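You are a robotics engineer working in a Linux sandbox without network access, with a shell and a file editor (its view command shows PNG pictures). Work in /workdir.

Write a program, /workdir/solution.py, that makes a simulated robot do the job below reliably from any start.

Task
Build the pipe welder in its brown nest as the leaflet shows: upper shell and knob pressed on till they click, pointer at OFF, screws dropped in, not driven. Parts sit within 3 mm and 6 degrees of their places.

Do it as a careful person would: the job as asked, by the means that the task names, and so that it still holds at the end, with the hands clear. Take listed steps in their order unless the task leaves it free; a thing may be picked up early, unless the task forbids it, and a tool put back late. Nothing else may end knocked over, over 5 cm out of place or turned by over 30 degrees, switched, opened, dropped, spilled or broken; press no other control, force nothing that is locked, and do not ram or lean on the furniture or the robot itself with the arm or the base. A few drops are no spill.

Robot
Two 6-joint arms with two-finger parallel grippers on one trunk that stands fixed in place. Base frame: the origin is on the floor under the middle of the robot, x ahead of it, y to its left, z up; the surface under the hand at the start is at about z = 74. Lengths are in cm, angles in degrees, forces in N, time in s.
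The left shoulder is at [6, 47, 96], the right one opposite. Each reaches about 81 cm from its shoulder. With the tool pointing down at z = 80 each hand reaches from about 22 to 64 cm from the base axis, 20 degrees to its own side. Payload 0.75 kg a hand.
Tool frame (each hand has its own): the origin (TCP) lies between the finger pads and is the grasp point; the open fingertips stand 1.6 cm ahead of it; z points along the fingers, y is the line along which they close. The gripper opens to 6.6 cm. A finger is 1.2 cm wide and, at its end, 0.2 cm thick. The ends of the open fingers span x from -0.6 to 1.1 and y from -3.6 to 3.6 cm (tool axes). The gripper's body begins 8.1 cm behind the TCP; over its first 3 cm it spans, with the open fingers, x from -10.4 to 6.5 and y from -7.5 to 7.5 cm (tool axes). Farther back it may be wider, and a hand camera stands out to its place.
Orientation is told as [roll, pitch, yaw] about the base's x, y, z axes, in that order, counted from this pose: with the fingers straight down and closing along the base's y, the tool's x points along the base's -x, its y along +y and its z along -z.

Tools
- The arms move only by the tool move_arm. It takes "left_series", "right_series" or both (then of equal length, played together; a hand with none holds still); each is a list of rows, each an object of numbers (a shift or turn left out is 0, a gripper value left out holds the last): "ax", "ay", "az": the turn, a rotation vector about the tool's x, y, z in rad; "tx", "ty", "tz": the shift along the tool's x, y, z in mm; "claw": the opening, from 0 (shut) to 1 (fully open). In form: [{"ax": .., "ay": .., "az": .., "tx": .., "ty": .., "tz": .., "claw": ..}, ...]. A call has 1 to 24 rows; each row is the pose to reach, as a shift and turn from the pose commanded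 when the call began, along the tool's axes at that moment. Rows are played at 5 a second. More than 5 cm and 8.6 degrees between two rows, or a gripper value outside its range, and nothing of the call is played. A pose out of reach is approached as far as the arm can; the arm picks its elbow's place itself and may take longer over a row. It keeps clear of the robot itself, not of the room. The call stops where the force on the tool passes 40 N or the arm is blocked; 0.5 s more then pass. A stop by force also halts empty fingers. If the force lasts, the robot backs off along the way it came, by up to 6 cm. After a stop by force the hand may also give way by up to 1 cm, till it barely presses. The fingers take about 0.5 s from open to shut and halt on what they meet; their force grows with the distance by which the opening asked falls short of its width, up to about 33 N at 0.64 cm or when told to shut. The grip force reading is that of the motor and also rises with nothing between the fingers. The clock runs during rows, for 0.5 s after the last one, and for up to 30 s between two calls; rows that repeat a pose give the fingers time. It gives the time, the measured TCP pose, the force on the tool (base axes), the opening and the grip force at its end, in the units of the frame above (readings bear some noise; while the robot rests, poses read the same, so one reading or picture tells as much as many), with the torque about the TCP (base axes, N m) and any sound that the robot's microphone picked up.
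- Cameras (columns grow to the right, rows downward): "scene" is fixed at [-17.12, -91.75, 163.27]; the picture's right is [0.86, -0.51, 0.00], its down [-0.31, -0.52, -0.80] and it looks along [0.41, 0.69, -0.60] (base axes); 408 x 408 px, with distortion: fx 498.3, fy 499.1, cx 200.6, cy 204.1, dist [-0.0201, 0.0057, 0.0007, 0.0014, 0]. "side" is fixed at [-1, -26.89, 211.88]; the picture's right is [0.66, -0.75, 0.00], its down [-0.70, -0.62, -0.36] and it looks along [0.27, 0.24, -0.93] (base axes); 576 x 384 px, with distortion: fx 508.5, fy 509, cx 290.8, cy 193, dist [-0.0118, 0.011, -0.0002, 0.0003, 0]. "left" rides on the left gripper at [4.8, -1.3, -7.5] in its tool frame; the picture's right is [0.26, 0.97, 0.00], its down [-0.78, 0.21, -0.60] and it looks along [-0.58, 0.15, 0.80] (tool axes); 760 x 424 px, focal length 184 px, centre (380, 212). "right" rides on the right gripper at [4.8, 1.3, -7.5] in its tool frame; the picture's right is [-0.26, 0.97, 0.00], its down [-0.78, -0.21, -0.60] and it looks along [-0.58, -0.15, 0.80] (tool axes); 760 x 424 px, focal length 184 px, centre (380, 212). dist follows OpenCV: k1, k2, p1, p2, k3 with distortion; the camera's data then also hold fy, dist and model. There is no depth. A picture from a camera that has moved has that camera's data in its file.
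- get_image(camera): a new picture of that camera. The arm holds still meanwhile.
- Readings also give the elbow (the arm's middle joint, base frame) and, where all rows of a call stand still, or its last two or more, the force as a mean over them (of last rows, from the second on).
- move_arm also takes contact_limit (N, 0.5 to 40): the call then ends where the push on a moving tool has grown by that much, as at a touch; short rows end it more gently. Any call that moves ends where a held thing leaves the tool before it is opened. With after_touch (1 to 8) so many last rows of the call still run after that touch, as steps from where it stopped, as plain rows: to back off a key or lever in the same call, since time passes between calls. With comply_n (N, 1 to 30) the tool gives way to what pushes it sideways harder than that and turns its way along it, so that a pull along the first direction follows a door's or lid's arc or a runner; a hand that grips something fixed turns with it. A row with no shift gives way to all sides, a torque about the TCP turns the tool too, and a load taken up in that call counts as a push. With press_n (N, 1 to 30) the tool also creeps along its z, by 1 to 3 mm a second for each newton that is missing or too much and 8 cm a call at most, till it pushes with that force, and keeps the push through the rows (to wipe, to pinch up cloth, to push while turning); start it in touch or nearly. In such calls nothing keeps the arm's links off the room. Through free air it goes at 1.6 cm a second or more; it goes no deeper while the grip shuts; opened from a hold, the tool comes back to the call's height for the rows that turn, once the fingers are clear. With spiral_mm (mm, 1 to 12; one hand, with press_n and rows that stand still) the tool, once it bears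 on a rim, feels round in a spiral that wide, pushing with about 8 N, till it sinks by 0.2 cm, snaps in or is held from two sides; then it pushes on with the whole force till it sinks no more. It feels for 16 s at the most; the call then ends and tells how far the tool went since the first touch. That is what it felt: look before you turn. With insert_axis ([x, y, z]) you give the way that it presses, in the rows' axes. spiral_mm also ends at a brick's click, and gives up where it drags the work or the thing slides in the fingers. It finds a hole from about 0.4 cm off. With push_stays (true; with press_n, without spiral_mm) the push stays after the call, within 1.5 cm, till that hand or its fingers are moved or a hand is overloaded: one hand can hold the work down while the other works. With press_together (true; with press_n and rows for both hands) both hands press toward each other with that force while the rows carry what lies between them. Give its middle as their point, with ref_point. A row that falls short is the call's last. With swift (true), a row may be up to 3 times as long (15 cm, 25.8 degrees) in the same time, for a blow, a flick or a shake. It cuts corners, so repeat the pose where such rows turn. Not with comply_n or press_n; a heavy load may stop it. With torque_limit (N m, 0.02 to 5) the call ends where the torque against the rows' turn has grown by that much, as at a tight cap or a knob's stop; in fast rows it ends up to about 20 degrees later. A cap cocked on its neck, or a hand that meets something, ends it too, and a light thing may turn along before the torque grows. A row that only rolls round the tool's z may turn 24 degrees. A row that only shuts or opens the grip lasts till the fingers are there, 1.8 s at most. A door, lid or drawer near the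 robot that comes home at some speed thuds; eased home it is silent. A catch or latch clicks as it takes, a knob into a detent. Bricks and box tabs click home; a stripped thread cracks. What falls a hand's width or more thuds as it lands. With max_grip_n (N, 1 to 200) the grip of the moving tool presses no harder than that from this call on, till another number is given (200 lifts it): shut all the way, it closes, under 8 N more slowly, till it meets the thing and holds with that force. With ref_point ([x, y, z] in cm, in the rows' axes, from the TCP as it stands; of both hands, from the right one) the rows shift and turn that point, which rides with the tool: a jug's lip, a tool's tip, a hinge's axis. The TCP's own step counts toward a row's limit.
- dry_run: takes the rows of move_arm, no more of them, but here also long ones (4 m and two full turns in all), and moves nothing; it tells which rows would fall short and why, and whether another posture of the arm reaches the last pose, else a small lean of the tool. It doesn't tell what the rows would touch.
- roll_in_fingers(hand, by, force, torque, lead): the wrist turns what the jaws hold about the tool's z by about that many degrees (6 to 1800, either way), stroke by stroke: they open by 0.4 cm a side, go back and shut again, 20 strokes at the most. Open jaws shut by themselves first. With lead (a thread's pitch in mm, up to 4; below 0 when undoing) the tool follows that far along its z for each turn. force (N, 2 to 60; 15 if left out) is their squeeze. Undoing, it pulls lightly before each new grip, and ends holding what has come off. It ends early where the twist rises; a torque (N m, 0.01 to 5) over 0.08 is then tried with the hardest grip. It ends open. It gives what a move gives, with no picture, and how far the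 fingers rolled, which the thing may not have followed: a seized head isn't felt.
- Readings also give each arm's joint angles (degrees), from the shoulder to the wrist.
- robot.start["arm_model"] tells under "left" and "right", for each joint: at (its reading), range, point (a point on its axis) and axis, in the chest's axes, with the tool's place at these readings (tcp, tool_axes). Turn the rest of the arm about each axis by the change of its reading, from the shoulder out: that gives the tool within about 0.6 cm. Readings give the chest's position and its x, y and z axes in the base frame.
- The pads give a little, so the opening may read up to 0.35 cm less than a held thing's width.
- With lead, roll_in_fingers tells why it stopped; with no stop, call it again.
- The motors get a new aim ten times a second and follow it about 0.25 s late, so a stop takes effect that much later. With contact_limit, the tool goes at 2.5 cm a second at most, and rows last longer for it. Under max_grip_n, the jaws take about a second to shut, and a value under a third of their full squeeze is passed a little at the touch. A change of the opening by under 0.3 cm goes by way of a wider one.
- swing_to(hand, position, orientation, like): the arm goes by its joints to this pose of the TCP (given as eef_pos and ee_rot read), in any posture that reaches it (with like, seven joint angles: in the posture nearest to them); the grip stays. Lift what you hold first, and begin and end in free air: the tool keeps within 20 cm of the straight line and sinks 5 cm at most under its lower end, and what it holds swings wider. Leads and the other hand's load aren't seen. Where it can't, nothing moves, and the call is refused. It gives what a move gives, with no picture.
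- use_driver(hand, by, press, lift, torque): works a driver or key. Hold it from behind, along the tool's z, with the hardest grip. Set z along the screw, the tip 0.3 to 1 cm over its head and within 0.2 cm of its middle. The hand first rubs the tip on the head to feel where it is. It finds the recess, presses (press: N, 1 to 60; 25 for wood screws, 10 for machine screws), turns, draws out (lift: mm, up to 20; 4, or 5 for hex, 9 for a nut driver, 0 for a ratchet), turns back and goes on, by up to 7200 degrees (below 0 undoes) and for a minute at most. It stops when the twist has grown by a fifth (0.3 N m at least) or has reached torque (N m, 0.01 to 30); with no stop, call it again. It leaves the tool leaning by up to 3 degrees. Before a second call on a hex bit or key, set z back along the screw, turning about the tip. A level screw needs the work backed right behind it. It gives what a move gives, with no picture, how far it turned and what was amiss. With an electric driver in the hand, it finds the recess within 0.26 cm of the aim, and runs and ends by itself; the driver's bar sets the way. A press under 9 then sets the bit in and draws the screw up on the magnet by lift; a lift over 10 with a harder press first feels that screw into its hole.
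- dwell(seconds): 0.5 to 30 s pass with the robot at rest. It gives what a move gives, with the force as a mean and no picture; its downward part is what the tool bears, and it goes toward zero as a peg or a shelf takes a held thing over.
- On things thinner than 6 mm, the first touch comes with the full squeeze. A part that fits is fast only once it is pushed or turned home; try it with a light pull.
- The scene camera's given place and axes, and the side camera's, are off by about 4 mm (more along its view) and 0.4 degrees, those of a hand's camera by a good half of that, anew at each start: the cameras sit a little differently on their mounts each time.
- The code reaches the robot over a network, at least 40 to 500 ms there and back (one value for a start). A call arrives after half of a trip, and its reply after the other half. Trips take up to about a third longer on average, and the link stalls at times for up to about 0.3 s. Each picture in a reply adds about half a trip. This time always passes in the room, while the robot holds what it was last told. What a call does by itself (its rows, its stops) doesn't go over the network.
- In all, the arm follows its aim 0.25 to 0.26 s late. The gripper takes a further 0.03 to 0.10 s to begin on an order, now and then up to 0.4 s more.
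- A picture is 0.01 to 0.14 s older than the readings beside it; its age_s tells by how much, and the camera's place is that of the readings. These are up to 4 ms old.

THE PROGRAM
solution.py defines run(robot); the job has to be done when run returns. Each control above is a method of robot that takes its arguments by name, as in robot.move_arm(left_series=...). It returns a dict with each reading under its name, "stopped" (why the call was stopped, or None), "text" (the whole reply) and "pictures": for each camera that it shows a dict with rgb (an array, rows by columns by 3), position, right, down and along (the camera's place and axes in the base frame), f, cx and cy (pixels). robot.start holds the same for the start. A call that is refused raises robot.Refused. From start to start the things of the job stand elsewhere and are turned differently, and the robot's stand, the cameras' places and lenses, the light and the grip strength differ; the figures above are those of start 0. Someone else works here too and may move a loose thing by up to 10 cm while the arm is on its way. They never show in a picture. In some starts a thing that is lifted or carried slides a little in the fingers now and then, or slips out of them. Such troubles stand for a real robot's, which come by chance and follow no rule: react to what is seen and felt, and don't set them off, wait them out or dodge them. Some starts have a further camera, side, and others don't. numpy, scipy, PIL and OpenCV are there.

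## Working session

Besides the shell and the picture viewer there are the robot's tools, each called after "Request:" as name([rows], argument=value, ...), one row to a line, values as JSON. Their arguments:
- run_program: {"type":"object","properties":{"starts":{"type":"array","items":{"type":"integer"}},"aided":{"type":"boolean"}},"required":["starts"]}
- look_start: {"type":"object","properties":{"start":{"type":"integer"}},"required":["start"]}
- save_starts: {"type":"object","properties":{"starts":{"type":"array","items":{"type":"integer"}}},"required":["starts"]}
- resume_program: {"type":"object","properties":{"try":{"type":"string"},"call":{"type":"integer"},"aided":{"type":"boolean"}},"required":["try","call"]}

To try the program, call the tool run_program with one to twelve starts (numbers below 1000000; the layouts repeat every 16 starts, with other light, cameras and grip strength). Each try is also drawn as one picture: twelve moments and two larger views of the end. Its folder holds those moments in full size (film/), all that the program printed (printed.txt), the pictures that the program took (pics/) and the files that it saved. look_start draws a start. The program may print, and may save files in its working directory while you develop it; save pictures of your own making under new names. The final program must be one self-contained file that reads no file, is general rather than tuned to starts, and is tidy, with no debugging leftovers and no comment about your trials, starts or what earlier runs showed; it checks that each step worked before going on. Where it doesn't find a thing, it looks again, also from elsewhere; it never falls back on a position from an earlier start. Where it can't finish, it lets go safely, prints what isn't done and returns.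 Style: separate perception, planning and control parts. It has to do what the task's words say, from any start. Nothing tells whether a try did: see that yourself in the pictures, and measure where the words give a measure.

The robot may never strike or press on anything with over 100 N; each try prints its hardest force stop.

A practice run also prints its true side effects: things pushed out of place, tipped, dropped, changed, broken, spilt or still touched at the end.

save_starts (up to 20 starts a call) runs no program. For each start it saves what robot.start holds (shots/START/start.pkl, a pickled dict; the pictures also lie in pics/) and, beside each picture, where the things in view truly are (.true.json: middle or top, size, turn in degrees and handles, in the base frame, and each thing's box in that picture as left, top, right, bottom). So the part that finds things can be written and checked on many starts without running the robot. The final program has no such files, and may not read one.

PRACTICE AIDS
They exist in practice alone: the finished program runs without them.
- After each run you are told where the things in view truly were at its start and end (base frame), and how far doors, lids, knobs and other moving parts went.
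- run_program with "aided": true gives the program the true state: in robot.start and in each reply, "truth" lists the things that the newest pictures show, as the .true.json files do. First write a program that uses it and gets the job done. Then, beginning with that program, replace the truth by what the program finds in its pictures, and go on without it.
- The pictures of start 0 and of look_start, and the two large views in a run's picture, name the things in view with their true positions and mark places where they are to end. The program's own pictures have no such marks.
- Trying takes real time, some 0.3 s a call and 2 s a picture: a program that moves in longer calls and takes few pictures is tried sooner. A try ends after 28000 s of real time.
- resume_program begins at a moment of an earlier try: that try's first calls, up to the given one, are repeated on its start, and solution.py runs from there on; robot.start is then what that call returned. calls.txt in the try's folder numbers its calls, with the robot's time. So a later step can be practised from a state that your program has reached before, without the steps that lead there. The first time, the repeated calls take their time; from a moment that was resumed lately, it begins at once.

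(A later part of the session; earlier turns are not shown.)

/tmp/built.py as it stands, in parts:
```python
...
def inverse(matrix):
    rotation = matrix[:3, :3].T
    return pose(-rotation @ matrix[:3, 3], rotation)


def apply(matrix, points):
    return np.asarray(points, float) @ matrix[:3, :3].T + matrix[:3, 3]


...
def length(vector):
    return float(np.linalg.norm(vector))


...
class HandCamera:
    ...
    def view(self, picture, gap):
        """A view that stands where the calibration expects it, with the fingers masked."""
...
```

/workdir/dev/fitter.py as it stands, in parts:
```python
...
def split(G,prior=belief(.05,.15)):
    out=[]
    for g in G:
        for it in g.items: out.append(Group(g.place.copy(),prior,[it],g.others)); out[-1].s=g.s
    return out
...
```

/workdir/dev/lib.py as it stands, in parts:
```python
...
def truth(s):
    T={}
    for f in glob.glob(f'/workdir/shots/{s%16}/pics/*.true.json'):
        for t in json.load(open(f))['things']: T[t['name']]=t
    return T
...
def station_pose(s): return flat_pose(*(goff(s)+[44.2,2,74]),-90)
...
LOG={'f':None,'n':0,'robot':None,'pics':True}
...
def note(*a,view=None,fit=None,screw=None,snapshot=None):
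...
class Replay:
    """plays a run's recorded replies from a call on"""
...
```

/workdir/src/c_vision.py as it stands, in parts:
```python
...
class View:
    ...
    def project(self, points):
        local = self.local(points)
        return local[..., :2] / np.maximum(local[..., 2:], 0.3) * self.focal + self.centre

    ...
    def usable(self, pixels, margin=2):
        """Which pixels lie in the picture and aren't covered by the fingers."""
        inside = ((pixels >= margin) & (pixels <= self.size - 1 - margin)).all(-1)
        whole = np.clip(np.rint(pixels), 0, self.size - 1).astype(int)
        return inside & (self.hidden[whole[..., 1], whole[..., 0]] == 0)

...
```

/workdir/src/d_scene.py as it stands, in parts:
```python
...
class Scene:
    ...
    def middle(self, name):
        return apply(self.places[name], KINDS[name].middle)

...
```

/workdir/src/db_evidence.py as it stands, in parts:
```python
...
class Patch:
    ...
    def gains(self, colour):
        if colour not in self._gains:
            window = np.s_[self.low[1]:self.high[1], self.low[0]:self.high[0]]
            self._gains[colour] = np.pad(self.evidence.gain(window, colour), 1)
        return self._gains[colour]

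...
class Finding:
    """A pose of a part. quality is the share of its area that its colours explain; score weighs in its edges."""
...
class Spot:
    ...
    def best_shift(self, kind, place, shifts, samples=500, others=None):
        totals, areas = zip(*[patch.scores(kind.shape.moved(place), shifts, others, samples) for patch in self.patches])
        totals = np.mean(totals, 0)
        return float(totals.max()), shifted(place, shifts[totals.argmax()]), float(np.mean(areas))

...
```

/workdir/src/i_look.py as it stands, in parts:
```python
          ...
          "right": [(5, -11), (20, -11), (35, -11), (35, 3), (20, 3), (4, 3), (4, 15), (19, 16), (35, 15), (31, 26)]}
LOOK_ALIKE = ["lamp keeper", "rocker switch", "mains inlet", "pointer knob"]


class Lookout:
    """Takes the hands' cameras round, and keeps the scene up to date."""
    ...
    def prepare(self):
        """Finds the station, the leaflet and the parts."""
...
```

```bash
cd /workdir; cat src/db_evidence.py; cat src/d_scene.py | sed -n 50,130p
```

```text
def mismatch(rgb, colour, dimmest, brightest, palest, tolerance):
    """How badly pixels fit a colour, from 0 to 1, when that may show dimmer, brighter or paler."""
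    colour = np.asarray(colour, np.float32)
    level, own_level = rgb.mean(-1), colour.mean(-1) + 1e-3
    tint, own_tint = rgb - level[..., None], colour - own_level[..., None]
    strength = np.einsum("...k,...k->...", own_tint, own_tint) + 1e-3
    light = np.clip(level / own_level, dimmest, brightest)
    share = np.clip(np.einsum("...k,...k->...", tint, own_tint) / strength, palest * light, 1.15 * light)
    tint = tint - share[..., None] * own_tint
    spread = 4 + tolerance * (0.1 * level + light * np.sqrt(strength))
    misses = np.einsum("...k,...k->...", tint, tint) / spread ** 2 + ((level - light * own_level) / (4 + 0.04 * level)) ** 2
    return np.minimum(misses / 9, 1)


class Evidence:
    """A view with its light evened out, and how little each of its pixels looks like the bare ground."""

    def __init__(self, view, ground):
        self.view = view
        expected, walls = ground.picture(view)
        known = expected.any(2)
        self.valid = (view.hidden == 0) & (view.on_level(view.pixels(), BENCH_Z)[..., 0] > BENCH_NEAR_EDGE)
        expected = np.where(known[..., None], cv2.GaussianBlur(expected, (0, 0), 0.7), np.float32(BENCH))
        rgb = cv2.GaussianBlur(view.rgb.astype(np.float32), (0, 0), 0.6)
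        sample = (known & self.valid)[::4, ::4]
        if sample.any():
            rgb /= np.median((rgb / (expected + 1))[::4, ::4][sample], axis=0) + 0.01
        ratio = rgb[::4, ::4].mean(2) / (expected[::4, ::4].mean(2) + 1)
        weight = sample * (1 - mismatch(rgb[::4, ::4], expected[::4, ::4], 0.5, 1.4, 0.6, 0.1)) + np.float32(0.02)
        light = cv2.GaussianBlur(weight * np.where(weight > 0.1, ratio, 1), (0, 0), 5) / cv2.GaussianBlur(weight, (0, 0), 5)
        rgb /= cv2.resize(light, rgb.shape[1::-1])[..., None]
        dimmest = 0.8 - 0.55 * cv2.dilate(walls.astype(np.uint8), np.ones((7, 7), np.uint8)).astype(np.float32)
        surprise = np.min([mismatch(rgb, np.roll(expected, shift, (0, 1)), dimmest, 1.05, 0.72, 0.1)
                           for shift in ((0, 0), (1, 1), (1, -1), (-1, 1), (-1, -1))], 0)
        self.rgb, self.surprise = rgb.astype(np.float16), np.where(known, surprise, 0.6).astype(np.float16)

    def hide(self, solid, margin):
        self.valid &= self.view.mask(solid, margin) == 0

    def gain(self, where, colour):
        """How much better than the ground a part's colour explains some pixels, from -1 to 1."""
        rgb = self.rgb[where].astype(np.float32)
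        misses = mismatch(rgb, colour, 0.6, 1.25 + 30 / np.mean(colour), 0.45, 0.17)
        return (self.surprise[where] - PART_HANDICAP - (1 - PART_HANDICAP) * misses) * self.valid[where]

    def worth(self, points):
        """The pixels of some points, and how well the view shows them."""
        view = self.view
        pixels, sight = view.project(points), view.eye - points
        columns, rows = np.moveaxis(np.clip(np.rint(pixels), 0, view.size - 1).astype(int), -1, 0)
        distance = np.linalg.norm(sight, axis=-1)
        shown = view.usable(pixels) & self.valid[rows, columns] & (view.local(points)[..., 2] > 2)
        return (rows, columns), shown * (sight[..., 2].clip(0) / distance * 20 / distance) ** 2


PART_HANDICAP = 0.12


class Patch:
    """The piece of a view round a point, against which poses of parts are scored by their colours."""

    def __init__(self, evidence, point, radius):
        self.evidence, self.view = evidence, evidence.view
        depth = self.view.local(point)[2]
        self.pixel_area = depth ** 3 / length(point - self.view.eye) / self.view.focal.prod()
        corners = self.view.project(point + radius * np.array(list(itertools.product((-1, 1), (-1, 1), (-0.4, 0.6)))))
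        self.low, self.high = (np.clip(edge, 0, self.view.size).astype(int) for edge in (corners.min(0), corners.max(0)))
        self._gains = {}

    def gains(self, colour):
        if colour not in self._gains:
            window = np.s_[self.low[1]:self.high[1], self.low[0]:self.high[0]]
            self._gains[colour] = np.pad(self.evidence.gain(window, colour), 1)
        return self._gains[colour]

    def scores(self, solid, shifts, others=None, samples=500):
        """For each shift of a solid, the area that it explains better than the ground; and its area in view."""
        view = self.view
        corners = view.project(solid.corners())
        low, high = np.maximum(corners.min(0), self.low), np.minimum(corners.max(0), self.high)
        if (high <= low).any():
            return np.zeros(len(shifts)), 0.0
        stride = max(0.7, np.sqrt((high - low).prod() / samples))
        pixels = np.stack(np.meshgrid(*[np.arange(a + stride / 2, b, stride) for a, b in zip(low, high)]), -1).reshape(-1, 2)
        faces, _ = cast(solid if others is None else solid + others, view.eye, view.rays(pixels))
        own = (faces >= 0) & (faces < len(solid.faces))
        pixels, faces = pixels[own], faces[own]
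        centre = solid.corners().mean(0)
        moves = view.project(centre + shifts) - view.project(centre) - self.low + 1
        colours = solid.colours[faces] * np.where(solid.normals[faces, 2:] > 0.5, 1.0, 0.6)
        totals = np.zeros(len(shifts))
        for colour in set(map(tuple, colours)):
            gains = self.gains(colour)
            cells = np.clip(np.rint(pixels[(colours == colour).all(1), None] + moves), 0, np.array(gains.shape[::-1]) - 1)
            totals += gains[cells[..., 1].astype(int), cells[..., 0].astype(int)].sum(0)
        area = stride ** 2 * self.pixel_area
        return totals * area, view.usable(pixels).sum() * area


def grid_of_shifts(reach, step):
    steps = np.arange(-round(reach / step), round(reach / step) + 1) * step
    return np.array([(x, y, 0) for x in steps for y in steps])


class Finding:
    """A pose of a part. quality is the share of its area that its colours explain; score weighs in its edges."""

    def __init__(self, name, fit, explained, area, likelihood):
        self.name, self.fit, self.place, self.area = name, fit, fit.place, area
        self.quality = explained / max(area, 0.1)
        self.score = likelihood * (max(explained, 0) + 0.15 * area) * fit.credit
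        self.plausible = self.score > max(0.13 * area, 0.15 * KINDS[name].footprint)


class Spot:
    """A point on the bench where something lies, with the views that show it best."""

    def __init__(self, point, evidences, ground, backdrop, radius, count=3):
        self.point, self.ground, self.backdrop = point, ground, backdrop
        ring = point + np.r_[[(0, 0, 0)], np.c_[circle(0, 0, 0.45 * radius, 6), np.ones(6)]]
        worths = [(evidence.worth(ring)[1], evidence) for evidence in evidences]
        worths = sorted([(worth.mean() * (worth > 0).mean() ** 2, evidence) for worth, evidence in worths],
                        key=lambda item: -item[0])
        self.patches = [Patch(evidence, point, 1.6 * radius) for worth, evidence in worths[:count]
                        if worth > 0.12 * worths[0][0]]

    def best_shift(self, kind, place, shifts, samples=500, others=None):
        totals, areas = zip(*[patch.scores(kind.shape.moved(place), shifts, others, samples) for patch in self.patches])
        totals = np.mean(totals, 0)
        return float(totals.max()), shifted(place, shifts[totals.argmax()]), float(np.mean(areas))

    def rest(self, kind, rotation, point, bias=(0, 0, 0)):
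        return settle(kind, shifted(rotation, point - apply(rotation, kind.middle)), self.ground, np.asarray(bias))

    def identify(self, name):
        """The pose of a part that explains the spot best."""
        kind = KINDS[name]
        wide, fine = (grid_of_shifts(4.0, 0.5), grid_of_shifts(0.6, 0.2)) if kind.big else (
            grid_of_shifts(1.2, 0.2), grid_of_shifts(0.3, 0.1))
        rough = []
        for number, (side, turns) in enumerate(kind.sides()):
            for yaw in np.arange(0, 360 / turns, 12 if kind.big else 20):
                rotation = turn("z", yaw) @ side
                flat = shifted(rotation, self.point - apply(rotation, kind.middle))
                flat = shifted(flat, (self.point[2] - SPOT_HEIGHT - apply(flat, kind.skin)[:, 2].min()) * UP)
                score, place, _ = self.best_shift(kind, flat, wide, 300)
                rough.append((score * likelihood_of(side), number, rotation, apply(place, kind.middle)))
        rough.sort(key=lambda item: -item[0])
        kept = [item for rank, item in enumerate(rough) if item[0] > 0.6 * rough[0][0] and
                sum(other[1] == item[1] for other in rough[:rank]) < (2 if item[1] else 6)][:12] or rough[:1]
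        findings = []
        for _, number, rotation, point in kept:
            starts = []
            for bias in np.r_[[(0, 0, 0)], np.c_[circle(0, 0, 0.25 * kind.radius, 4), np.zeros(4)]]:
                place = self.rest(kind, rotation, point, bias)
                if all(angle_between(place, other) > 4 for other in starts):
                    starts.append(place)
            place = max((self.best_shift(kind, start, fine) for start in starts), key=lambda item: item[0])[1]
            findings.append(self.refine(name, place, angle_between(place, rotation) > 1.5, likelihood_of(rotation)))
        return max(findings, key=lambda finding: finding.score)

    def refine(self, name, place, tipped, likelihood=1.0):
        kind = KINDS[name]
        loose = (4 if kind.big else 8) if tipped else 0.7
        prior = carried(belief([0.4, 0.4, 0.15 if tipped else 0.04], [loose, loose, 10]),
                        place[:3, 3] - apply(place, kind.middle))
        fit = Fit([patch.view for patch in self.patches], kind.shape, place, prior, self.backdrop,
                  (10, 6, 3, 2) if kind.big else (4, 3, 2), 5.0 if kind.big else 2.5)
        score, _, area = self.best_shift(kind, fit.place, np.zeros((1, 3)), 1500)
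        return Finding(name, fit, score, area, likelihood)

    def standing(self, name, place):
        """The pose of a part that should stand in its seat or its holder, but may lean or have stuck on the way."""
        kind = KINDS[name]
        middle, floor = apply(place, kind.middle), apply(place, kind.skin)[:, 2].min()
        foot = middle * [1, 1, 0] + (floor + 0.5) * UP
        leans = [(0, 0)] + [axis for lean in ((4, 9) if kind.big else (11, 22, 33)) for axis in circle(0, 0, lean, 8)]
        rough = []
        for lean, lift in itertools.product(leans, (0.0, 0.45, 0.9)):
            tipped = pose(foot, spin(np.radians([*lean, 0]))) @ pose(-foot) @ place
            tipped = shifted(tipped, (floor + lift - apply(tipped, kind.skin)[:, 2].min()) * UP)
            rough.append(self.best_shift(kind, tipped, grid_of_shifts(0.1, 0.1), 300, self.backdrop))

        def finding(start, shift, turning, likelihood):
            prior = carried(belief(shift, turning), start[:3, 3] - apply(start, kind.middle))
            fit = Fit([patch.view for patch in self.patches], kind.shape, start, prior, self.backdrop,
                      (6, 4, 3, 2) if kind.big else (4, 3, 2), 3.0 if kind.big else 2.0)
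            score, _, area = self.best_shift(kind, fit.place, np.zeros((1, 3)), 1500, self.backdrop)
            found = Finding(name, fit, score, area, likelihood)
            found.score = likelihood * fit.support * (1.5 + found.quality)
            found.plausible = fit.support + 0.4 * max(found.quality, 0) > 0.27
            return found

        stuck = [finding(start, 0.12, 4.0, 0.78) for _, start, _ in sorted(rough[1:], key=lambda item: -item[0])[:4]]
        return max([finding(place, 0.1, 2.0, 1.0)] + stuck, key=lambda found: found.score)


SPOT_HEIGHT = 0.6


def likelihood_of(side):
    """Parts mostly stand upright, and seldom on their heads."""
    return float(np.interp(lean_of(side), (0, 90, 180), (1.0, 0.88, 0.7)))


class Stock:
    """Finds the loose parts in some views."""

    CELL = 0.25

    def __init__(self, scene, views, names):
        fixed = [(BENCH_TOP + STATION).moved(scene.station)] + scene.solids(without=names)
        self.scene, self.ground = scene, Relief(scene.station, fixed)
        self.backdrop = join([BENCH_TOP.moved(scene.station), PLATES.moved(scene.station)])
        self.evidences = [Evidence(view, self.ground) for view in views]
        self.hide((LEAFLET + block(-21.5, 21.5, 4, 20, 0, 0.3, WHITE)).moved(scene.leaflet), 5)
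        x, y = np.meshgrid(np.arange(-58, 48, self.CELL), np.arange(-21, 38, self.CELL))
        self.points = apply(scene.station, np.stack([x, y, 0 * x], -1))
        below = self.ground.height(self.points.reshape(-1, 3), 0.0)[0].reshape(x.shape)
        self.points[..., 2] += cv2.morphologyEx(below, cv2.MORPH_OPEN, np.ones((11, 11), np.uint8)) + SPOT_HEIGHT

    def hide(self, solid, margin=3):
        for evidence in self.evidences:
            evidence.hide(solid, margin)

    def chart(self, colours):
        """For each point of the bench, how clearly the views show one of some colours there."""
        total, weight = np.zeros(self.points.shape[:2]), 0.05
        for evidence in self.evidences:
            (rows, columns), worth = evidence.worth(self.points)
            odd = (evidence.surprise[rows, columns] > 0.15) & (worth > 0)
            where = rows[odd], columns[odd]
            total[odd] += worth[odd] * np.max([evidence.gain(where, shade * np.array(colour)).clip(0)
                                               for colour in colours for shade in (1.0, 0.6)], 0)
            weight = weight + worth
        return total / weight

    def peaks(self, name, count, near=None, reach=0.0):
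        """The points at which a part's colours show best."""
        kind = KINDS[name]
        chart = cv2.GaussianBlur(self.chart(kind.colours), (0, 0), 0.28 * kind.radius / self.CELL)
        if near is not None:
            chart[np.linalg.norm(self.points - near, axis=2) > reach] = 0
        found = []
        while len(found) < count and chart.max() > (0.02 if not found else max(0.02, 0.12 * found[0][0])):
            point = self.points[np.unravel_index(chart.argmax(), chart.shape)]
            found.append((chart.max(), point))
            chart[np.linalg.norm(self.points - point, axis=2) < 1.1 * kind.radius] = 0
        return found

    def spot(self, point, radius):
        return Spot(point, self.evidences, self.ground, self.backdrop, radius)

    def assign(self, names, near=None, reach=0.0, expected=None):
        """The findings that share out the spots among some parts so as to explain the most. One may be expected."""
        points, findings = [], {}
        for row, name in enumerate(names):
            radius = KINDS[name].radius
            for _, point in self.peaks(name, 2 if KINDS[name].big else 4, near, reach):
                finding = self.spot(point, radius).identify(name)
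                middle = apply(finding.place, KINDS[name].middle)
                column = next((k for k, other in enumerate(points) if length((other - middle)[:2]) < 0.8 * radius), len(points))
                points[column:column + 1] = points[column:column + 1] or [middle]
                if finding.plausible and finding.score > getattr(findings.get((row, column)), "score", 0):
                    findings[row, column] = finding
        scores = np.zeros((len(names), len(points)))
        for cell, finding in findings.items():
            scores[cell] = finding.score * (1.3 if finding.name == expected else 1.0)
        return {names[row]: findings[row, column] for row, column in zip(*linear_sum_assignment(-scores))
                if (row, column) in findings}

    def take(self, names, near=None, reach=0.0):
        """Finds some parts, the big ones first."""
        found = self.assign([name for name in names if KINDS[name].big], near, reach)
        for finding in found.values():
            self.hide(KINDS[finding.name].shape.moved(finding.place))
        return {**found, **self.assign([name for name in names if not KINDS[name].big], near, reach)}
def settle(kind, place, ground, bias=(0, 0, 0)):
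    """The pose in which a part comes to rest on the ground: flat, or tipped over a step.

    bias shifts its centre of weight.
    """
    for step in range(3):
        points, centre = apply(place, kind.skin), apply(place, kind.middle)
        below, own = ground.height(points, 0.0)
        if np.ptp(below) < 0.1 and step == 0:
            return shifted(place, (below - own).max() * UP)
        near = below - own > (below - own).max() - 1.2
        levers = (points[near] - centre - bias)[:, :2]
        limit = 0.1 if kind.big else 0.22
        lift, *slope = linprog([1, 0, 0], -np.c_[np.ones(len(levers)), levers], (own - below)[near],
                               bounds=[(None, None), (-limit, limit), (-limit, limit)]).x
        pivot = centre + bias
        place = pose(pivot + lift * UP, spin([slope[1], -slope[0], 0])) @ pose(-pivot) @ place
        if length(slope) < 0.03:
            break
    return place


class Scene:
    """Where the station and the parts are, as far as that is known."""

    def __init__(self, station):
        self.station = station
        self.leaflet = station @ flat_pose(-2, 18, 0)
        self.places = {name: station @ kind.home for name, kind in KINDS.items() if kind.home is not None}
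        self.seated = []

    def shell(self):
        return self.places["lower shell"] if "lower shell" in self.seated else self.station @ SHELL_IN_NEST

    def seat(self, name):
        return (self.station @ SHELL_IN_NEST if name == "lower shell" else self.shell()) @ KINDS[name].seat

    def seat_part(self, name, place=None):
        """Notes a part as seated. If its place was measured, all that is built moves with it."""
        self.places[name] = self.seat(name)
        self.seated += [] if name in self.seated else [name]
        if place is not None:
            self.places.update({other: place @ inverse(KINDS[name].seat) @ KINDS[other].seat for other in self.seated})

    def loose(self):
        """The parts that lie about, or whose places aren't known."""
        return [name for name, kind in KINDS.items() if name not in self.seated and not self.at_home(name)]

    def at_home(self, name):
        home = KINDS[name].home
        return home is not None and name in self.places and length((self.station @ home - self.places[name])[:3, 3]) < 0.6

    def in_seat(self, name):
        """Whether a part sits in its seat. One with a catch rests a little high until it is pressed."""
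        kind = KINDS[name]
        aside, lift, turned = kind.offset(self.places[name], self.seat(name))
        return aside < 0.28 and lift < (0.45 if kind.buttons else 0.28) and turned < (6 if kind.big else 9)

    def over_seat(self, name):
        """Whether a part has gone part of the way into its seat."""
        aside, lift, turned = KINDS[name].offset(self.places[name], self.seat(name))
        return aside < 0.45 and lift < 1.6 and turned < (13 if KINDS[name].big else 22)

    def stands(self, name):
        """The poses in which something holds a part: its seat, and its holder if it has one."""
        return [self.seat(name)] + ([] if KINDS[name].home is None else [self.station @ KINDS[name].home])

    def middle(self, name):
        return apply(self.places[name], KINDS[name].middle)

    def solids(self, without=(), near=None, radius=12.0):
        return [KINDS[name].shape.moved(place) for name, place in self.places.items() if name not in without
                and (near is None or length(self.middle(name) - near) < radius + KINDS[name].radius)]

    def backdrop(self, without=(), near=None, radius=6.0):
        """What may stand before or behind a part."""
        return join([(BENCH_TOP + STATION).moved(self.station)] + self.solids(without, near, radius))

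    def relief(self, without=()):
        return Relief(self.station, [STATION.moved(self.station), LEAFLET_ROOM.moved(self.leaflet)]
                      + self.solids(without))
```

```bash
cd /workdir/dev; cat lib.py | head -150; ls ../runs/029_start54/ ../runs/029_start54/snaps | head -40
```

```text
"""exec all src modules into one namespace"""
import os
os.environ.setdefault('OPENBLAS_NUM_THREADS','1')
import re,glob,pickle,sys,time,json
for _f in sorted(glob.glob(os.environ.get('SRC','/workdir/src')+'/*.py')): exec(compile(open(_f).read(),_f,'exec'),globals())
np.set_printoptions(precision=3,suppress=True,linewidth=200)
def tile(ims,w):
    ims=list(ims)
    while len(ims)%w: ims.append(ims[0]*0)
    return np.vstack([np.hstack(ims[i:i+w]) for i in range(0,len(ims),w)])
def label(im,t,y=16): return cv2.putText(np.ascontiguousarray(im),str(t),(4,y),0,.5,(255,0,255),1,cv2.LINE_AA)
def save(im,f='a'): cv2.imwrite(f'/workdir/v/{f}.png',np.ascontiguousarray(im[...,::-1]))
def Kmat(v): return np.array([[v.focal[0],0,v.centre[0]],[0,v.focal[1],v.centre[1]],[0,0,1]])
def ortho(v,frame,x0,x1,y0,y1,z,S,grid=True):
    """plane z of frame; image right = +x, up = +y"""
    o=apply(frame,[x0,y1,z]); H=Kmat(v)@v.camera[:3,:3].T@np.c_[frame[:3,0]/S,-frame[:3,1]/S,o-v.eye]
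    im=cv2.warpPerspective(v.rgb,H,(int((x1-x0)*S),int((y1-y0)*S)),flags=cv2.INTER_CUBIC|cv2.WARP_INVERSE_MAP)
    return gridded(im,x0,x1,y0,y1,S) if grid else im
def gridded(im,x0,x1,y0,y1,S):
    im=np.ascontiguousarray(im)
    for x in range(int(np.ceil(x0)),int(x1)+1):
        cv2.putText(im,str(x),(int((x-x0)*S)-5,12),0,.4,(255,0,255),1)
        for y in range(int(np.ceil(y0)),int(y1)+1): cv2.drawMarker(im,(int(round((x-x0)*S)),int(round((y1-y)*S))),(0,0,255),0,5)
    for y in range(int(np.ceil(y0)),int(y1)+1): cv2.putText(im,str(y),(0,int((y1-y)*S)+4),0,.4,(255,0,255),1)
    return im
def crop(v,c,half,n,pts=(),gamma=1.0):
    """virtual camera aimed at c; pts = list of (world points, colour)"""
    a=np.asarray(c)-v.eye; D=length(a); a=a/D; r=unit(-v.camera[:3,0]+a*(a@v.camera[:3,0])); d=np.cross(a,r); f=n/2*D/half
    K=np.array([[f,0,n/2],[0,f,n/2],[0,0,1]]); B=np.c_[r,d,a]
    im=cv2.warpPerspective(v.rgb,Kmat(v)@v.camera[:3,:3].T@B@np.linalg.inv(K),(n,n),flags=cv2.INTER_CUBIC|cv2.WARP_INVERSE_MAP)
    if gamma!=1: im=(255*(im/255.)**gamma).astype(np.uint8)
    for P,col in pts:
        if not len(P): continue
        u=(np.asarray(P)-v.eye)@B@K.T; u=u[:,:2]/u[:,2:]
        for x,y in u:
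            if 0<=x<n and 0<=y<n: cv2.circle(im,(int(x*16),int(y*16)),12,col,-1,cv2.LINE_AA,4)
    return im
def edgepts(v,solid,place,others=None,spacing=1.5): return apply(place,Outline(v,solid,place,others,spacing).points)
def overlay(v,items,s=2):
    im=cv2.resize(v.rgb,None,fx=s,fy=s,interpolation=cv2.INTER_CUBIC)
    for P,col in items:
        if len(P):
            for x,y in (v.project(P)+.5)*s-.5:
                if abs(x)<5000 and abs(y)<5000: cv2.circle(im,(int(x*16),int(y*16)),10,col,-1,cv2.LINE_AA,4)
    return im[::-1,::-1].copy()
def truth(s):
    T={}
    for f in glob.glob(f'/workdir/shots/{s%16}/pics/*.true.json'):
        for t in json.load(open(f))['things']: T[t['name']]=t
    return T
def goff(s): return np.array(truth(s)['mica shield']['centre'])-[58.4,-33,76]
def startof(s): return pickle.load(open(f'/workdir/shots/{s}/start.pkl','rb'))
def rot_rpy(rpy): return Rotation.from_euler('xyz',rpy,degrees=True).as_matrix()@np.diag([-1.,1,-1])
def tool_of(r,h): return pose(r[h+'_eef_pos'],rot_rpy(r[h+'_ee_rot']))
def data012(s): return pickle.load(open(f'/workdir/runs/012_start{s}/data.pkl','rb'))
def zoom(im,x0,x1,y0,y1,S,gamma=1.,step=10):
    """raw pixel crop with tick labels"""
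    c=cv2.resize(im[y0:y1,x0:x1],None,fx=S,fy=S,interpolation=cv2.INTER_CUBIC)
    c=np.ascontiguousarray((255*(c/255.)**gamma).astype(np.uint8))
    for x in range(-(-x0//step)*step,x1,step):
        cv2.putText(c,str(x),(int((x-x0+.5)*S)-10,10),0,.35,(255,0,255),1)
        for y in range(-(-y0//step)*step,y1,step): cv2.circle(c,(int((x-x0+.5)*S),int((y-y0+.5)*S)),1,(255,0,255),-1)
    for y in range(-(-y0//step)*step,y1,step): cv2.putText(c,str(y),(0,int((y-y0+.5)*S)+4),0,.35,(255,0,255),1)
    return c
def mask_fingers(v,cam,gap,grow=3):
    t=View({'rgb':v.rgb,'f':v.focal[0],'cx':380,'cy':212,'right':[1,0,0],'down':[0,1,0],'along':[0,0,1],'position':[0,0,0]},cam)
    m=np.zeros(v.rgb.shape[:2],np.uint8)
    for q in t.project(fingers(gap).faces): cv2.fillConvexPoly(m,np.rint(q*8).astype(np.int32),1,8,3)
    m[362:]=1; v.hidden=cv2.dilate(m,np.ones((2*grow+1,2*grow+1),np.uint8))
def handeye(shots,h):
    """shots = [(pic,reading)] -> nominal, corrected camera-in-tool"""
    from fitter import Group,bundle
    cam=[inverse(tool_of(r,h))@View(p).camera for p,r in shots]
    c=pose(np.median([k[:3,3] for k in cam],0),nearest_rotation(sum(k[:3,:3] for k in cam))); items=[]
    for p,r in shots:
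        gap=round(r[h+'_finger_gap'],2)
        if gap<.5: continue
        v=View(p,shifted(c,-c[:3,3])); v.hidden[335:]=1; items.append((v,gap))
    g=Group(pose(),belief([.2,.2,.45],.15,c),items)
    bundle(lambda P,a:fingers(a).at(*-c[:3,3]),{},[],[g],(25,18,12,8,4,2),6.,rim=True,verbose=False)
    return c,inverse(g.place@pose(-c[:3,3]))@shifted(c,-c[:3,3])
def station_pose(s): return flat_pose(*(goff(s)+[44.2,2,74]),-90)
def views(s,name=None):
    T,res=pickle.load(open(f'/tmp/views{s}.pkl','rb')); return [v for n,h,v in res if name is None or n.startswith(name)]
def showfit(v,fit,s=1):
    p=apply(fit.place,fit.outline.points); return label(overlay(v,[(p[fit.weights<.4],(255,0,0)),(p[fit.weights>=.4],(0,0,255))],s),'%.2f %d'%(fit.support,fit.count))
def best_views(V,c,n,maxd=30,elev=(0,90)):
    L=[]
    for v in V:
        d=np.asarray(c)-v.eye; e=np.degrees(np.arcsin(-unit(d)[2]))
        if v.local(c)[2]>2 and v.usable(v.project(c)+np.array([[0,0],[12,0],[-12,0],[0,12],[0,-12]])).all() and length(d)<maxd and elev[0]<=e<=elev[1]: L.append((length(d)*unit(v.local(c))[2],v))
    L.sort(key=lambda x:x[0]); return [v for _,v in L[:n]]
def scan_truth(s):
    T=pickle.load(open(f'/tmp/views{s}.pkl','rb'))[0]; return T if isinstance(T,dict) else {t['name']:t for t in T}
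def part_pose(s,name):
    t=truth(s)[name]; return flat_pose(t['centre'][0],t['centre'][1],t['foot_top_z'][0],t['yaw'])
def median_ortho(V,F,x0,x1,y0,y1,z,S,minel=40):
    acc=0;W=0
    xs,ys=np.meshgrid(x0+np.arange(int((x1-x0)*S))/S,y1-np.arange(int((y1-y0)*S))/S); P=apply(F,np.stack([xs,ys,0*xs+z],-1))
    for v in V:
        px=v.project(P); d=P-v.eye; D=np.linalg.norm(d,axis=-1); el=-d[...,2]/D
        w=(v.usable(px)&(v.local(P)[...,2]>1))*(el**2/D*10)**8
        im=cv2.remap(v.rgb,px.astype(np.float32),None,cv2.INTER_CUBIC).astype(float); acc=acc+im*w[...,None]; W=W+w
    return gridded((acc/np.maximum(W,1e-30)[...,None]).clip(0,255).astype(np.uint8),x0,x1,y0,y1,S)
def true_place(t,name):
    """pose from a truth entry (tilt direction unknown -> flat)"""
    k=KINDS[name]; p=flat_pose(*t['centre'],t['yaw'])
    return p@pose([0,0,-t['size'][2]/2])
def true_scene(s):
    sc=Scene(station_pose(s)); T=truth(s)
    for n in KINDS:
        if n in T and KINDS[n].home is None: sc.places[n]=true_place(T[n],n)
    if 'leaflet' in T: t=T['leaflet']; sc.leaflet=flat_pose(*t['centre'][:2],74,t['yaw'])@pose([0,-9.65,0])
    return sc
class FakeRobot:
    def __init__(s,k): s.start=startof(k)
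LOG={'f':None,'n':0,'robot':None,'pics':True}
def _fmt(a):
    if isinstance(a,np.ndarray):
        if a.shape==(6,): return '[%s|%s]'%(' '.join('%.1f'%(10*x) for x in a[:3]),' '.join('%.1f'%np.degrees(x) for x in a[3:]))
        return '['+' '.join('%.2f'%x for x in a.ravel())+']'
    return '%.2f'%a if isinstance(a,float) else str(a)
def state(L): return "(%.1f %.1f %.1f F%.0f)" % (*(10 * about_z(np.pi / 2) @ (-L.miss() - L.kind.entry * UP)), L.arm.force[2])
class _P(pickle.Pickler):
    def persistent_id(s,o): return 'robot' if isinstance(o,(Spy,Replay)) else None
class _U(pickle.Unpickler):
    def persistent_load(s,p): return s.robot
def load_snapshot(f,robot):
    u=_U(open(f,'rb')); u.robot=robot; return u.load()
def note(*a,view=None,fit=None,screw=None,snapshot=None):
    if LOG['f'] is None: LOG['f']=open('log.txt','w')
    tag=''; im=None
    if snapshot is not None and LOG.get('record'):
        os.makedirs('snaps',exist_ok=True); _P(open('snaps/%04d.pkl'%LOG.get('calls',0),'wb')).dump(snapshot)
    if fit is not None and fit.count and LOG['pics']: im=fitpics(fit)[-1]
    if screw is not None and LOG['pics']:
        S=screw; im=crop(S.views[-1],apply(S.place,[0,0,1.1]),2.0,360,[([apply(S.place,S.HEAD)+S.head@S.axes,S.place[:3,3]+S.end@S.axes],(255,0,0))],.8)
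    if im is not None:
        LOG['n']+=1; tag='#%d'%LOG['n']; os.makedirs('fits',exist_ok=True); cv2.imwrite('fits/%03d.jpg'%LOG['n'],label(im,tag+' '+' '.join(map(_fmt,a[:3])))[...,::-1])
    print('%d c%d'%(LOG.get('clock',0),LOG.get('calls',0)),*map(_fmt,a),tag,file=LOG['f'],flush=True)
class Spy:
    """robot wrapper that keeps the clock and the truth, and records the replies"""
    def __init__(s,r): s.r=r; s.start=r.start; s.Refused=r.Refused; s.truth={}; s.all=[]; s.rec=open('replies.pkl','wb'); pickle.dump(('start',{},dict(r.start)),s.rec); LOG['record']=True
    def __getattr__(s,k):
        f=getattr(s.r,k)
        def g(*a,**kw):
            try: o=f(*a,**kw)
            except s.Refused as e:
                note('REFUSED',k,str(e)[:200]); pickle.dump((k,kw,None),s.rec); raise
            pickle.dump((k,kw,dict(o)),s.rec); s.rec.flush(); digest(s,o)
../runs/029_start54/:
calls.txt
film
film.png
fits
log.txt
pics
printed.txt
replies.pkl
snaps
solution.py

../runs/029_start54/snaps:
0052.pkl
0083.pkl
0106.pkl
0129.pkl
0160.pkl
0187.pkl
0232.pkl
0261.pkl
0291.pkl
0323.pkl
0352.pkl
0423.pkl
0465.pkl
0504.pkl
0544.pkl
0570.pkl
0765.pkl
0817.pkl
0822.pkl
0891.pkl
0950.pkl
1074.pkl
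```

```bash
cd /workdir/dev; sed -n 150,220p lib.py; cat > /tmp/sh.py <<'E'
import sys,cv2,numpy as np
r,s=sys.argv[1].split('_'); w=int(sys.argv[2])
ims=[cv2.resize(cv2.imread(f'/workdir/runs/{r}_start{s}/fits/{int(n):03d}.jpg'),(360,360)) for n in sys.argv[3:]]
while len(ims)%w: ims.append(ims[0]*0)
cv2.imwrite('/workdir/v/a.png',np.vstack([np.hstack(ims[i:i+w]) for i in range(0,len(ims),w)]))
E
python /tmp/sh.py 029_54 4 9 10 67 68 69 73 74 89
```

```text
            pickle.dump((k,kw,dict(o)),s.rec); s.rec.flush(); digest(s,o)
            return o
        return g
def digest(s,o):
    LOG['calls']=LOG.get('calls',0)+1; LOG['clock']=o.get('clock',LOG.get('clock',0))
    if o.get('truth'):
        t=o['truth']; s.all=t['things'] if isinstance(t,dict) else t; s.truth={x['name']:x for x in s.all}
    if o.get('stopped'): note('STOPPED',o['stopped'][:110])
    if o.get('heard'): note('SOUND',o['heard'])
def replies(run):
    f=open('/workdir/runs/%s/replies.pkl'%run,'rb')
    while True:
        try: yield pickle.load(f)
        except (EOFError,pickle.UnpicklingError): return
class Replay:
    """plays a run's recorded replies from a call on"""
    class Refused(Exception): pass
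    def __init__(s,run,call=0):
        s.it=replies(run); s.start=next(s.it)[2]; s.truth={}; s.all=[]; n=0
        while n<call: n+=next(s.it)[2] is not None
        LOG['calls']=call
    def __getattr__(s,k):
        if k.startswith('_'): raise AttributeError(k)
        def g(*a,**kw):
            kk,_,o=next(s.it)
            if kk!=k: raise SystemExit('replay diverged at %d: %s for %s'%(LOG['calls'],k,kk))
            if o is None: raise s.Refused()
            digest(s,o); return o
        return g
def restore(run,call):
    R=Replay(run,call); w,name=load_snapshot('/workdir/runs/%s/snaps/%04d.pkl'%(run,call),R); return R,w,name
def said(arm): return ' / '.join(l for l in arm.reply['text'].split('\n') if not l.startswith(('left_','right_','clock','chest','left joints','right joints')))
def dev_robot(robot):
    s=int(re.findall(r'start(\d+)',os.getcwd())[-1]); R=LOG['robot']=Spy(robot); dev_fill(R,s); return s,R
def dev_truth(R,sc,n,s):
    M=sc.station@inverse(station_pose(s)); seat=inverse(M)@sc.seat(n)
    t=R.truth.get(n) or (min((x for x in R.all if x['name']=='shell screw'),key=lambda x:length(x['centre']-apply(seat,KINDS[n].middle)),default=None) if n[:5]=='screw' else None)
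    if t: note('TRUTH',n,apply(inverse(seat),t['centre'])-KINDS[n].middle,'yaw',round(wrap(t['yaw']-yaw_of(seat),360/KINDS[n].turns)),'tilt',t['tilt'])
def dev_fill(R,s):
    """a resumed run's start lacks pictures and arm model"""
    R.start=st=dict(R.start); st['pictures']=dict(st.get('pictures') or {})
    for h in ('left','right'):
        if h not in st['pictures']: st['pictures'][h]=R.get_image(camera=h)['pictures'][h]
    for k in ('arm_model','chest position'):
        if k not in st: st[k]=startof(s%16)[k]

def fitpics(fit,n=360,dots=True):
    o=[];k=0
    for v,ol in fit.outlines:
        if len(ol)<6: continue
        p=apply(fit.place,ol.points); w=fit.weights[k:k+len(ol)]; k+=len(ol); c=(p.min(0)+p.max(0))/2
        o.append(crop(v,c,max(2.2,length(p.max(0)-p.min(0))*.6),n,[(p[w<.4],(255,0,0)),(p[w>=.4],(0,255,255))] if dots else [],.8))
    return o
def loadviews(f):
    o=[]
    for d in pickle.load(open(f,'rb')): v=View.__new__(View); v.__dict__=d; o.append(v)
    return o
def survey_of(s):
    """views, estimated station, map from true base frame to the program's"""
    st=pickle.load(open('/tmp/st%d.pkl'%s,'rb')); return loadviews('/tmp/sv%d.pkl'%s),st,st@inverse(station_pose(s))
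```

View /workdir/v/a.png

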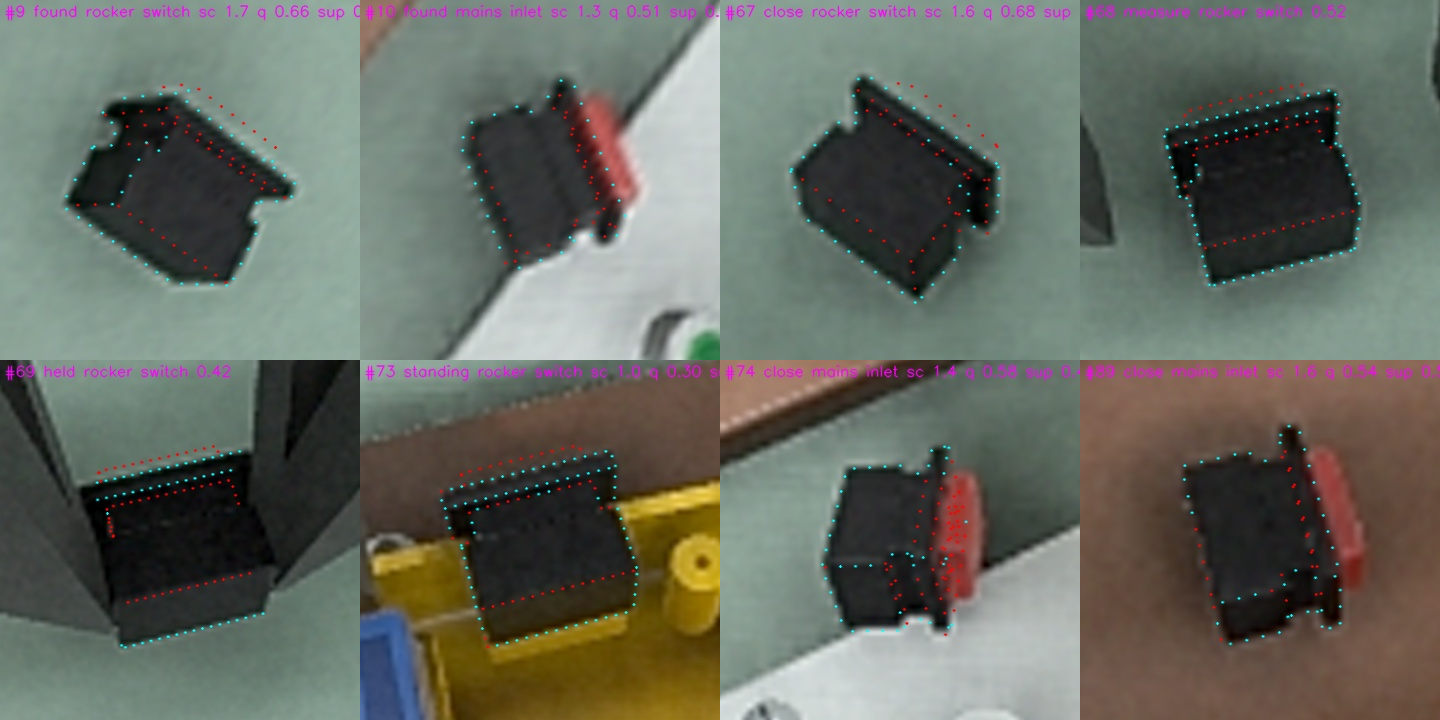

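```bash
cd /workdir; python - <<'E'
import re
p='src/db_evidence.py'; s=open(p).read()
s=s.replace('''        return totals * area, view.usable(pixels).sum() * area

''','''        return totals * area, view.usable(pixels).sum() * area

    def area_of(self, colour, point, radius):
        """The area of a colour within a radius of a point."""
        rows, columns = np.nonzero(self.gains(colour) > 0.4)
        offsets = np.c_[columns, rows] - 1 + self.low - self.view.project(point)
        return self.pixel_area * np.sum(np.sum(offsets ** 2, 1) * self.pixel_area < radius ** 2)

''',1)
s=s.replace('''        score, _, area = self.best_shift(kind, fit.place, np.zeros((1, 3)), 1500)
        return Finding(name, fit, score, area, likelihood)
''','''        score, _, area = self.best_shift(kind, fit.place, np.zeros((1, 3)), 1500)
        if name in LOOK_ALIKE:
            red = np.mean([patch.area_of(RED, apply(fit.place, kind.middle), 1.3) for patch in self.patches])
            note("red", name, red, apply(fit.place, kind.middle))
            likelihood *= np.interp(red, (0.05, 0.25), (0.85, 1.4) if name == "rocker switch" else (1.0, 0.7))
        return Finding(name, fit, score, area, likelihood)
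''',1)
s=s.replace('''PART_HANDICAP = 0.12
''','''PART_HANDICAP = 0.12
LOOK_ALIKE = ["lamp keeper", "rocker switch", "mains inlet", "pointer knob"]
''',1)
open(p,'w').write(s)
p='src/i_look.py'; s=open(p).read()
s=s.replace('''LOOK_ALIKE = ["lamp keeper", "rocker switch", "mains inlet", "pointer knob"]
''','')
open(p,'w').write(s)
E
cat > dev/t_red.py <<'E'
import lib
from lib import *
LOG['pics']=False
for run in sys.argv[1:]:
    reds=[]
    def nt(*a,**k):
        if a[0]=='red': reds.append(a[1:])
    lib.note=nt
    R=Replay(run); lk=Lookout(R)
    T={}
    lk.prepare()
    s=int(run.split('start')[1]); M=lk.scene.station@inverse(station_pose(s)); T=truth(s)
    out={}
    for n,r,p in reds:
        who=min(T,key=lambda k:length(apply(M,T[k]['centre'])-p))
        if length(apply(M,T[who]['centre'])-p)<2: out.setdefault(who,[]).append(r)
    print(run,{k[:6]:'%.2f-%.2f'%(min(v),max(v)) for k,v in out.items()},[round(length(apply(M,T[n]['centre'])-lk.scene.middle(n)),1) if n in lk.scene.places else None for n in LOOK_ALIKE],flush=True)
E
cd dev; time (python t_red.py 029_start54 029_start44 029_start45 029_start46 029_start47 029_start48 & python t_red.py 029_start49 029_start50 029_start51 029_start52 029_start53 029_start55; wait); grep -l spiral ../runs/*/solution.py | head
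```

```text
029_start49 {'rocker': '0.31-0.66', 'mains ': '0.73-0.94', 'pointe': '0.48-0.72', 'lamp k': '1.45-1.72'} [0.1, 0.1, 0.1, 0.0]
029_start54 {'mains ': '0.09-0.12', 'lamp k': '1.32-1.50', 'pointe': '0.08-0.10', 'rocker': '0.81-1.26'} [0.0, 0.1, 0.1, 0.1]
029_start44 {'lamp k': '1.40-1.48', 'pointe': '0.90-1.18', 'rocker': '1.36-1.59', 'mains ': '1.69-1.99'} [0.0, 0.1, 0.1, 0.1]
029_start50 {'mains ': '0.08-0.12', 'pointe': '0.64-0.78', 'lamp k': '0.91-1.00', 'rocker': '1.04-1.42'} [0.1, 0.1, 0.1, 0.1]
029_start51 {'mains ': '0.22-0.30', 'rocker': '0.33-0.61', 'pointe': '0.72-1.08', 'lamp k': '1.19-1.36'} [0.1, 0.1, 0.1, 0.0]
029_start45 {'pointe': '0.26-0.44', 'mains ': '0.14-0.25', 'rocker': '0.47-0.91', 'lamp k': '1.86-2.01'} [0.1, 0.1, 0.0, 0.0]
029_start46 {'pointe': '0.28-0.39', 'lamp k': '1.59-1.86', 'mains ': '0.26-0.35', 'rocker': '1.47-1.77'} [0.1, 0.1, 0.1, 0.1]
029_start52 {'lamp k': '2.04-2.40', 'pointe': '0.23-0.31', 'mains ': '0.85-0.98', 'rocker': '2.01-2.50'} [0.0, 0.1, 0.0, 0.1]
029_start47 {'pointe': '0.46-0.71', 'lamp k': '0.58-0.63', 'mains ': '0.50-0.61', 'rocker': '0.63-1.15'} [0.1, 0.1, 0.1, 0.1]
029_start53 {'mains ': '0.57-0.77', 'lamp k': '1.67-1.98', 'pointe': '0.21-0.34', 'rocker': '0.35-1.00'} [0.1, 0.1, 0.1, 0.2]
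029_start48 {'mains ': '0.38-0.46', 'pointe': '0.36-0.60', 'lamp k': '1.56-1.81', 'rocker': '1.46-2.07'} [0.0, 0.1, 0.1, 0.1]
029_start55 {'lamp k': '1.58-1.70', 'mains ': '0.98-1.23', 'pointe': '0.15-0.20', 'rocker': '0.92-1.21'} [0.1, 0.1, 0.1, 0.1]
../runs/015_start4/solution.py
../runs/015_start8/solution.py
../runs/016_start4/solution.py
../runs/016_start8/solution.py
real	2m30.940s
user	4m54.058s
sys	0m2.047s
```

```bash
cd /workdir; python - <<'E'
p='src/db_evidence.py'; s=open(p).read()
a=s.index('    def area_of(self'); b=s.index('def grid_of_shifts')
s=s[:a]+'''    def red_area(self, point, radius):
        """The area of red within a radius of a point that the ground doesn't account for."""
        window = np.s_[self.low[1]:self.high[1], self.low[0]:self.high[0]]
        rgb = self.evidence.rgb[window].astype(np.float32)
        red = rgb[..., 0] - rgb[..., 1:].max(-1) > 0.22 * rgb.sum(-1) + 8
        rows, columns = np.nonzero(red & (self.evidence.surprise[window] > 0.5))
        offsets = np.c_[columns, rows] + self.low - self.view.project(point)
        return self.pixel_area * np.sum(np.sum(offsets ** 2, 1) * self.pixel_area < radius ** 2)


'''+s[b:]
s=s.replace("patch.area_of(RED, apply(fit.place, kind.middle), 1.3)","patch.red_area(apply(fit.place, kind.middle), 1.3)")
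open(p,'w').write(s)
E
cd dev; (python t_red.py 029_start54 029_start44 029_start45 029_start46 029_start47 029_start48 & python t_red.py 029_start49 029_start50 029_start51 029_start52 029_start53 029_start55; wait) > /tmp/red.txt 2>&1 &
cat /workdir/dev/st3.py; cat /workdir/dev/sol_full.py; cat /workdir/dev/t_fake.py
```

```text
from lib import *
import lib
LOG['f']=open('/dev/null','w'); LOG['pics']=False
class Done(BaseException): pass
ctx={}
o_send=Arm._send
def send(arm,*a,**k):
    o_send(arm,*a,**k); wk=ctx['wk']; f=sys._getframe(1); names=[]
    while f: names.append(f.f_code.co_name); f=f.f_back
    if 'tool' in ctx and wk.load is None and 'rise' not in names:
        ctx['out'].append('%s%s'%({'home_in':'h','set_gap':'g'}[[n for n in names if n in('home_in','set_gap')][0]],(10*arm.axes_at(ctx['tool'])@(apply(arm.tool,TIP)-apply(ctx['tool'],TIP))).round(1)))
    if wk.load is not None and 'land' in names:
        L=wk.load; ctx['out'].append('%s%sF%.0f'%('H' if 'home_in' in names else 's',(10*arm.axes_at(arm.tool)@(-L.miss()-L.kind.entry*UP)).round(1),arm.force[2]))
Arm._send=send
o_h=Arm.home_in
def hi(arm,tool,*a,**k):
    if ctx['wk'].load is None: ctx['tool']=tool
    return o_h(arm,tool,*a,**k)
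Arm.home_in=hi
o_l=Worker.land
def land(w,L): ctx['out'].append('\n     '); o_l(w,L); raise Done
Worker.land=land
for run in sys.argv[1:]:
    run=run.replace('_','_start')
    for l in open('/workdir/runs/%s/log.txt'%run):
        w=l.split()
        if len(w)>3 and w[2]=='ATTEMPT' and w[3]=='screw' and w[5]=='0':
            R,wk,name=restore(run,int(w[1][1:])); ctx.clear(); ctx.update(wk=wk,out=[])
            try: wk.advance(name,False)
            except (Mishap,SystemExit,StopIteration,Done) as e: pass
            print(run[-2:],name[-1],re.sub(r'\[ +','[',re.sub(r'(?<=\S) +(?=[-\d])',' ',' '.join(ctx['out']))).replace(' ]',']'))
import sys; sys.path.insert(0,'/workdir/dev')
import lib, traceback
from lib import *
lib.ATTEMPTS=7
class Late(BaseException): pass
def run(robot):
    s,R=dev_robot(robot); k=Lookout(R); k.prepare(); w=Worker(k); bad=[]
    inner=lib.note
    def timed(*a,**kw):
        inner(*a,**kw)
        if a[0]=='ATTEMPT' and LOG['clock']>2100: raise Late()
    lib.note=timed
    for n in KINDS:
        try: ok=w.install(n)
        except Late: bad.append('late '+n); break
        except Exception:
            note('CRASH',traceback.format_exc()); ok=False; w.upset=True
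        dev_truth(R,k.scene,n,s); note('STEP',n,ok,'cpu',time.process_time())
        if not ok:
            bad.append(n); w.withdraw()
            if n.endswith('shell') or len(bad)>2: break
    w.withdraw(); print('bad',bad)
from lib import *
import lib
LOG['f']=sys.stdout; LOG['pics']=False
R,w,name=restore('026_start42',int(sys.argv[1]))
pic=R.start
def send(arm,aims,gap=None,**o):
    arm.aim=aims[-1]; j=arm.chain.solve(shifted(arm.aim,-arm.trim)); sag,fr=arm._slack(j); arm.joints=j+sag-arm.heading*fr
    if gap is not None: arm.gap=max(gap,.45); arm.grip=12*(gap<.4)
    arm.force=np.array([0,0,2.])
    if w.load is not None and w.load.tries<5 and w.load.height()<1.9: arm.force[2]=5
Arm._send=send
def look(arm):
    p=dict(pic['pictures'][arm.side]); c=arm.chain.forward(arm.joints)@inverse(tool_of(pic,arm.side))@View(p).camera
    p.update(position=c[:3,3],right=c[:3,0],down=c[:3,1],along=c[:3,2]); return p,arm.camera.view(p,arm.gap)
Arm.look=look
o=HeldScrew.landing
def landing(L):
    r=o(L); print('   aim',L._level_axes()@(r-L.goal)[:3,3],'tool lean %.1f'%tool_lean(L.tool_at(0)),'tip err',(L.tool_at(0)@L.held)[:3,3]-L.goal[:3,3]); return r
HeldScrew.landing=landing
lib.ATTEMPTS=1
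print(w.install(name))
```

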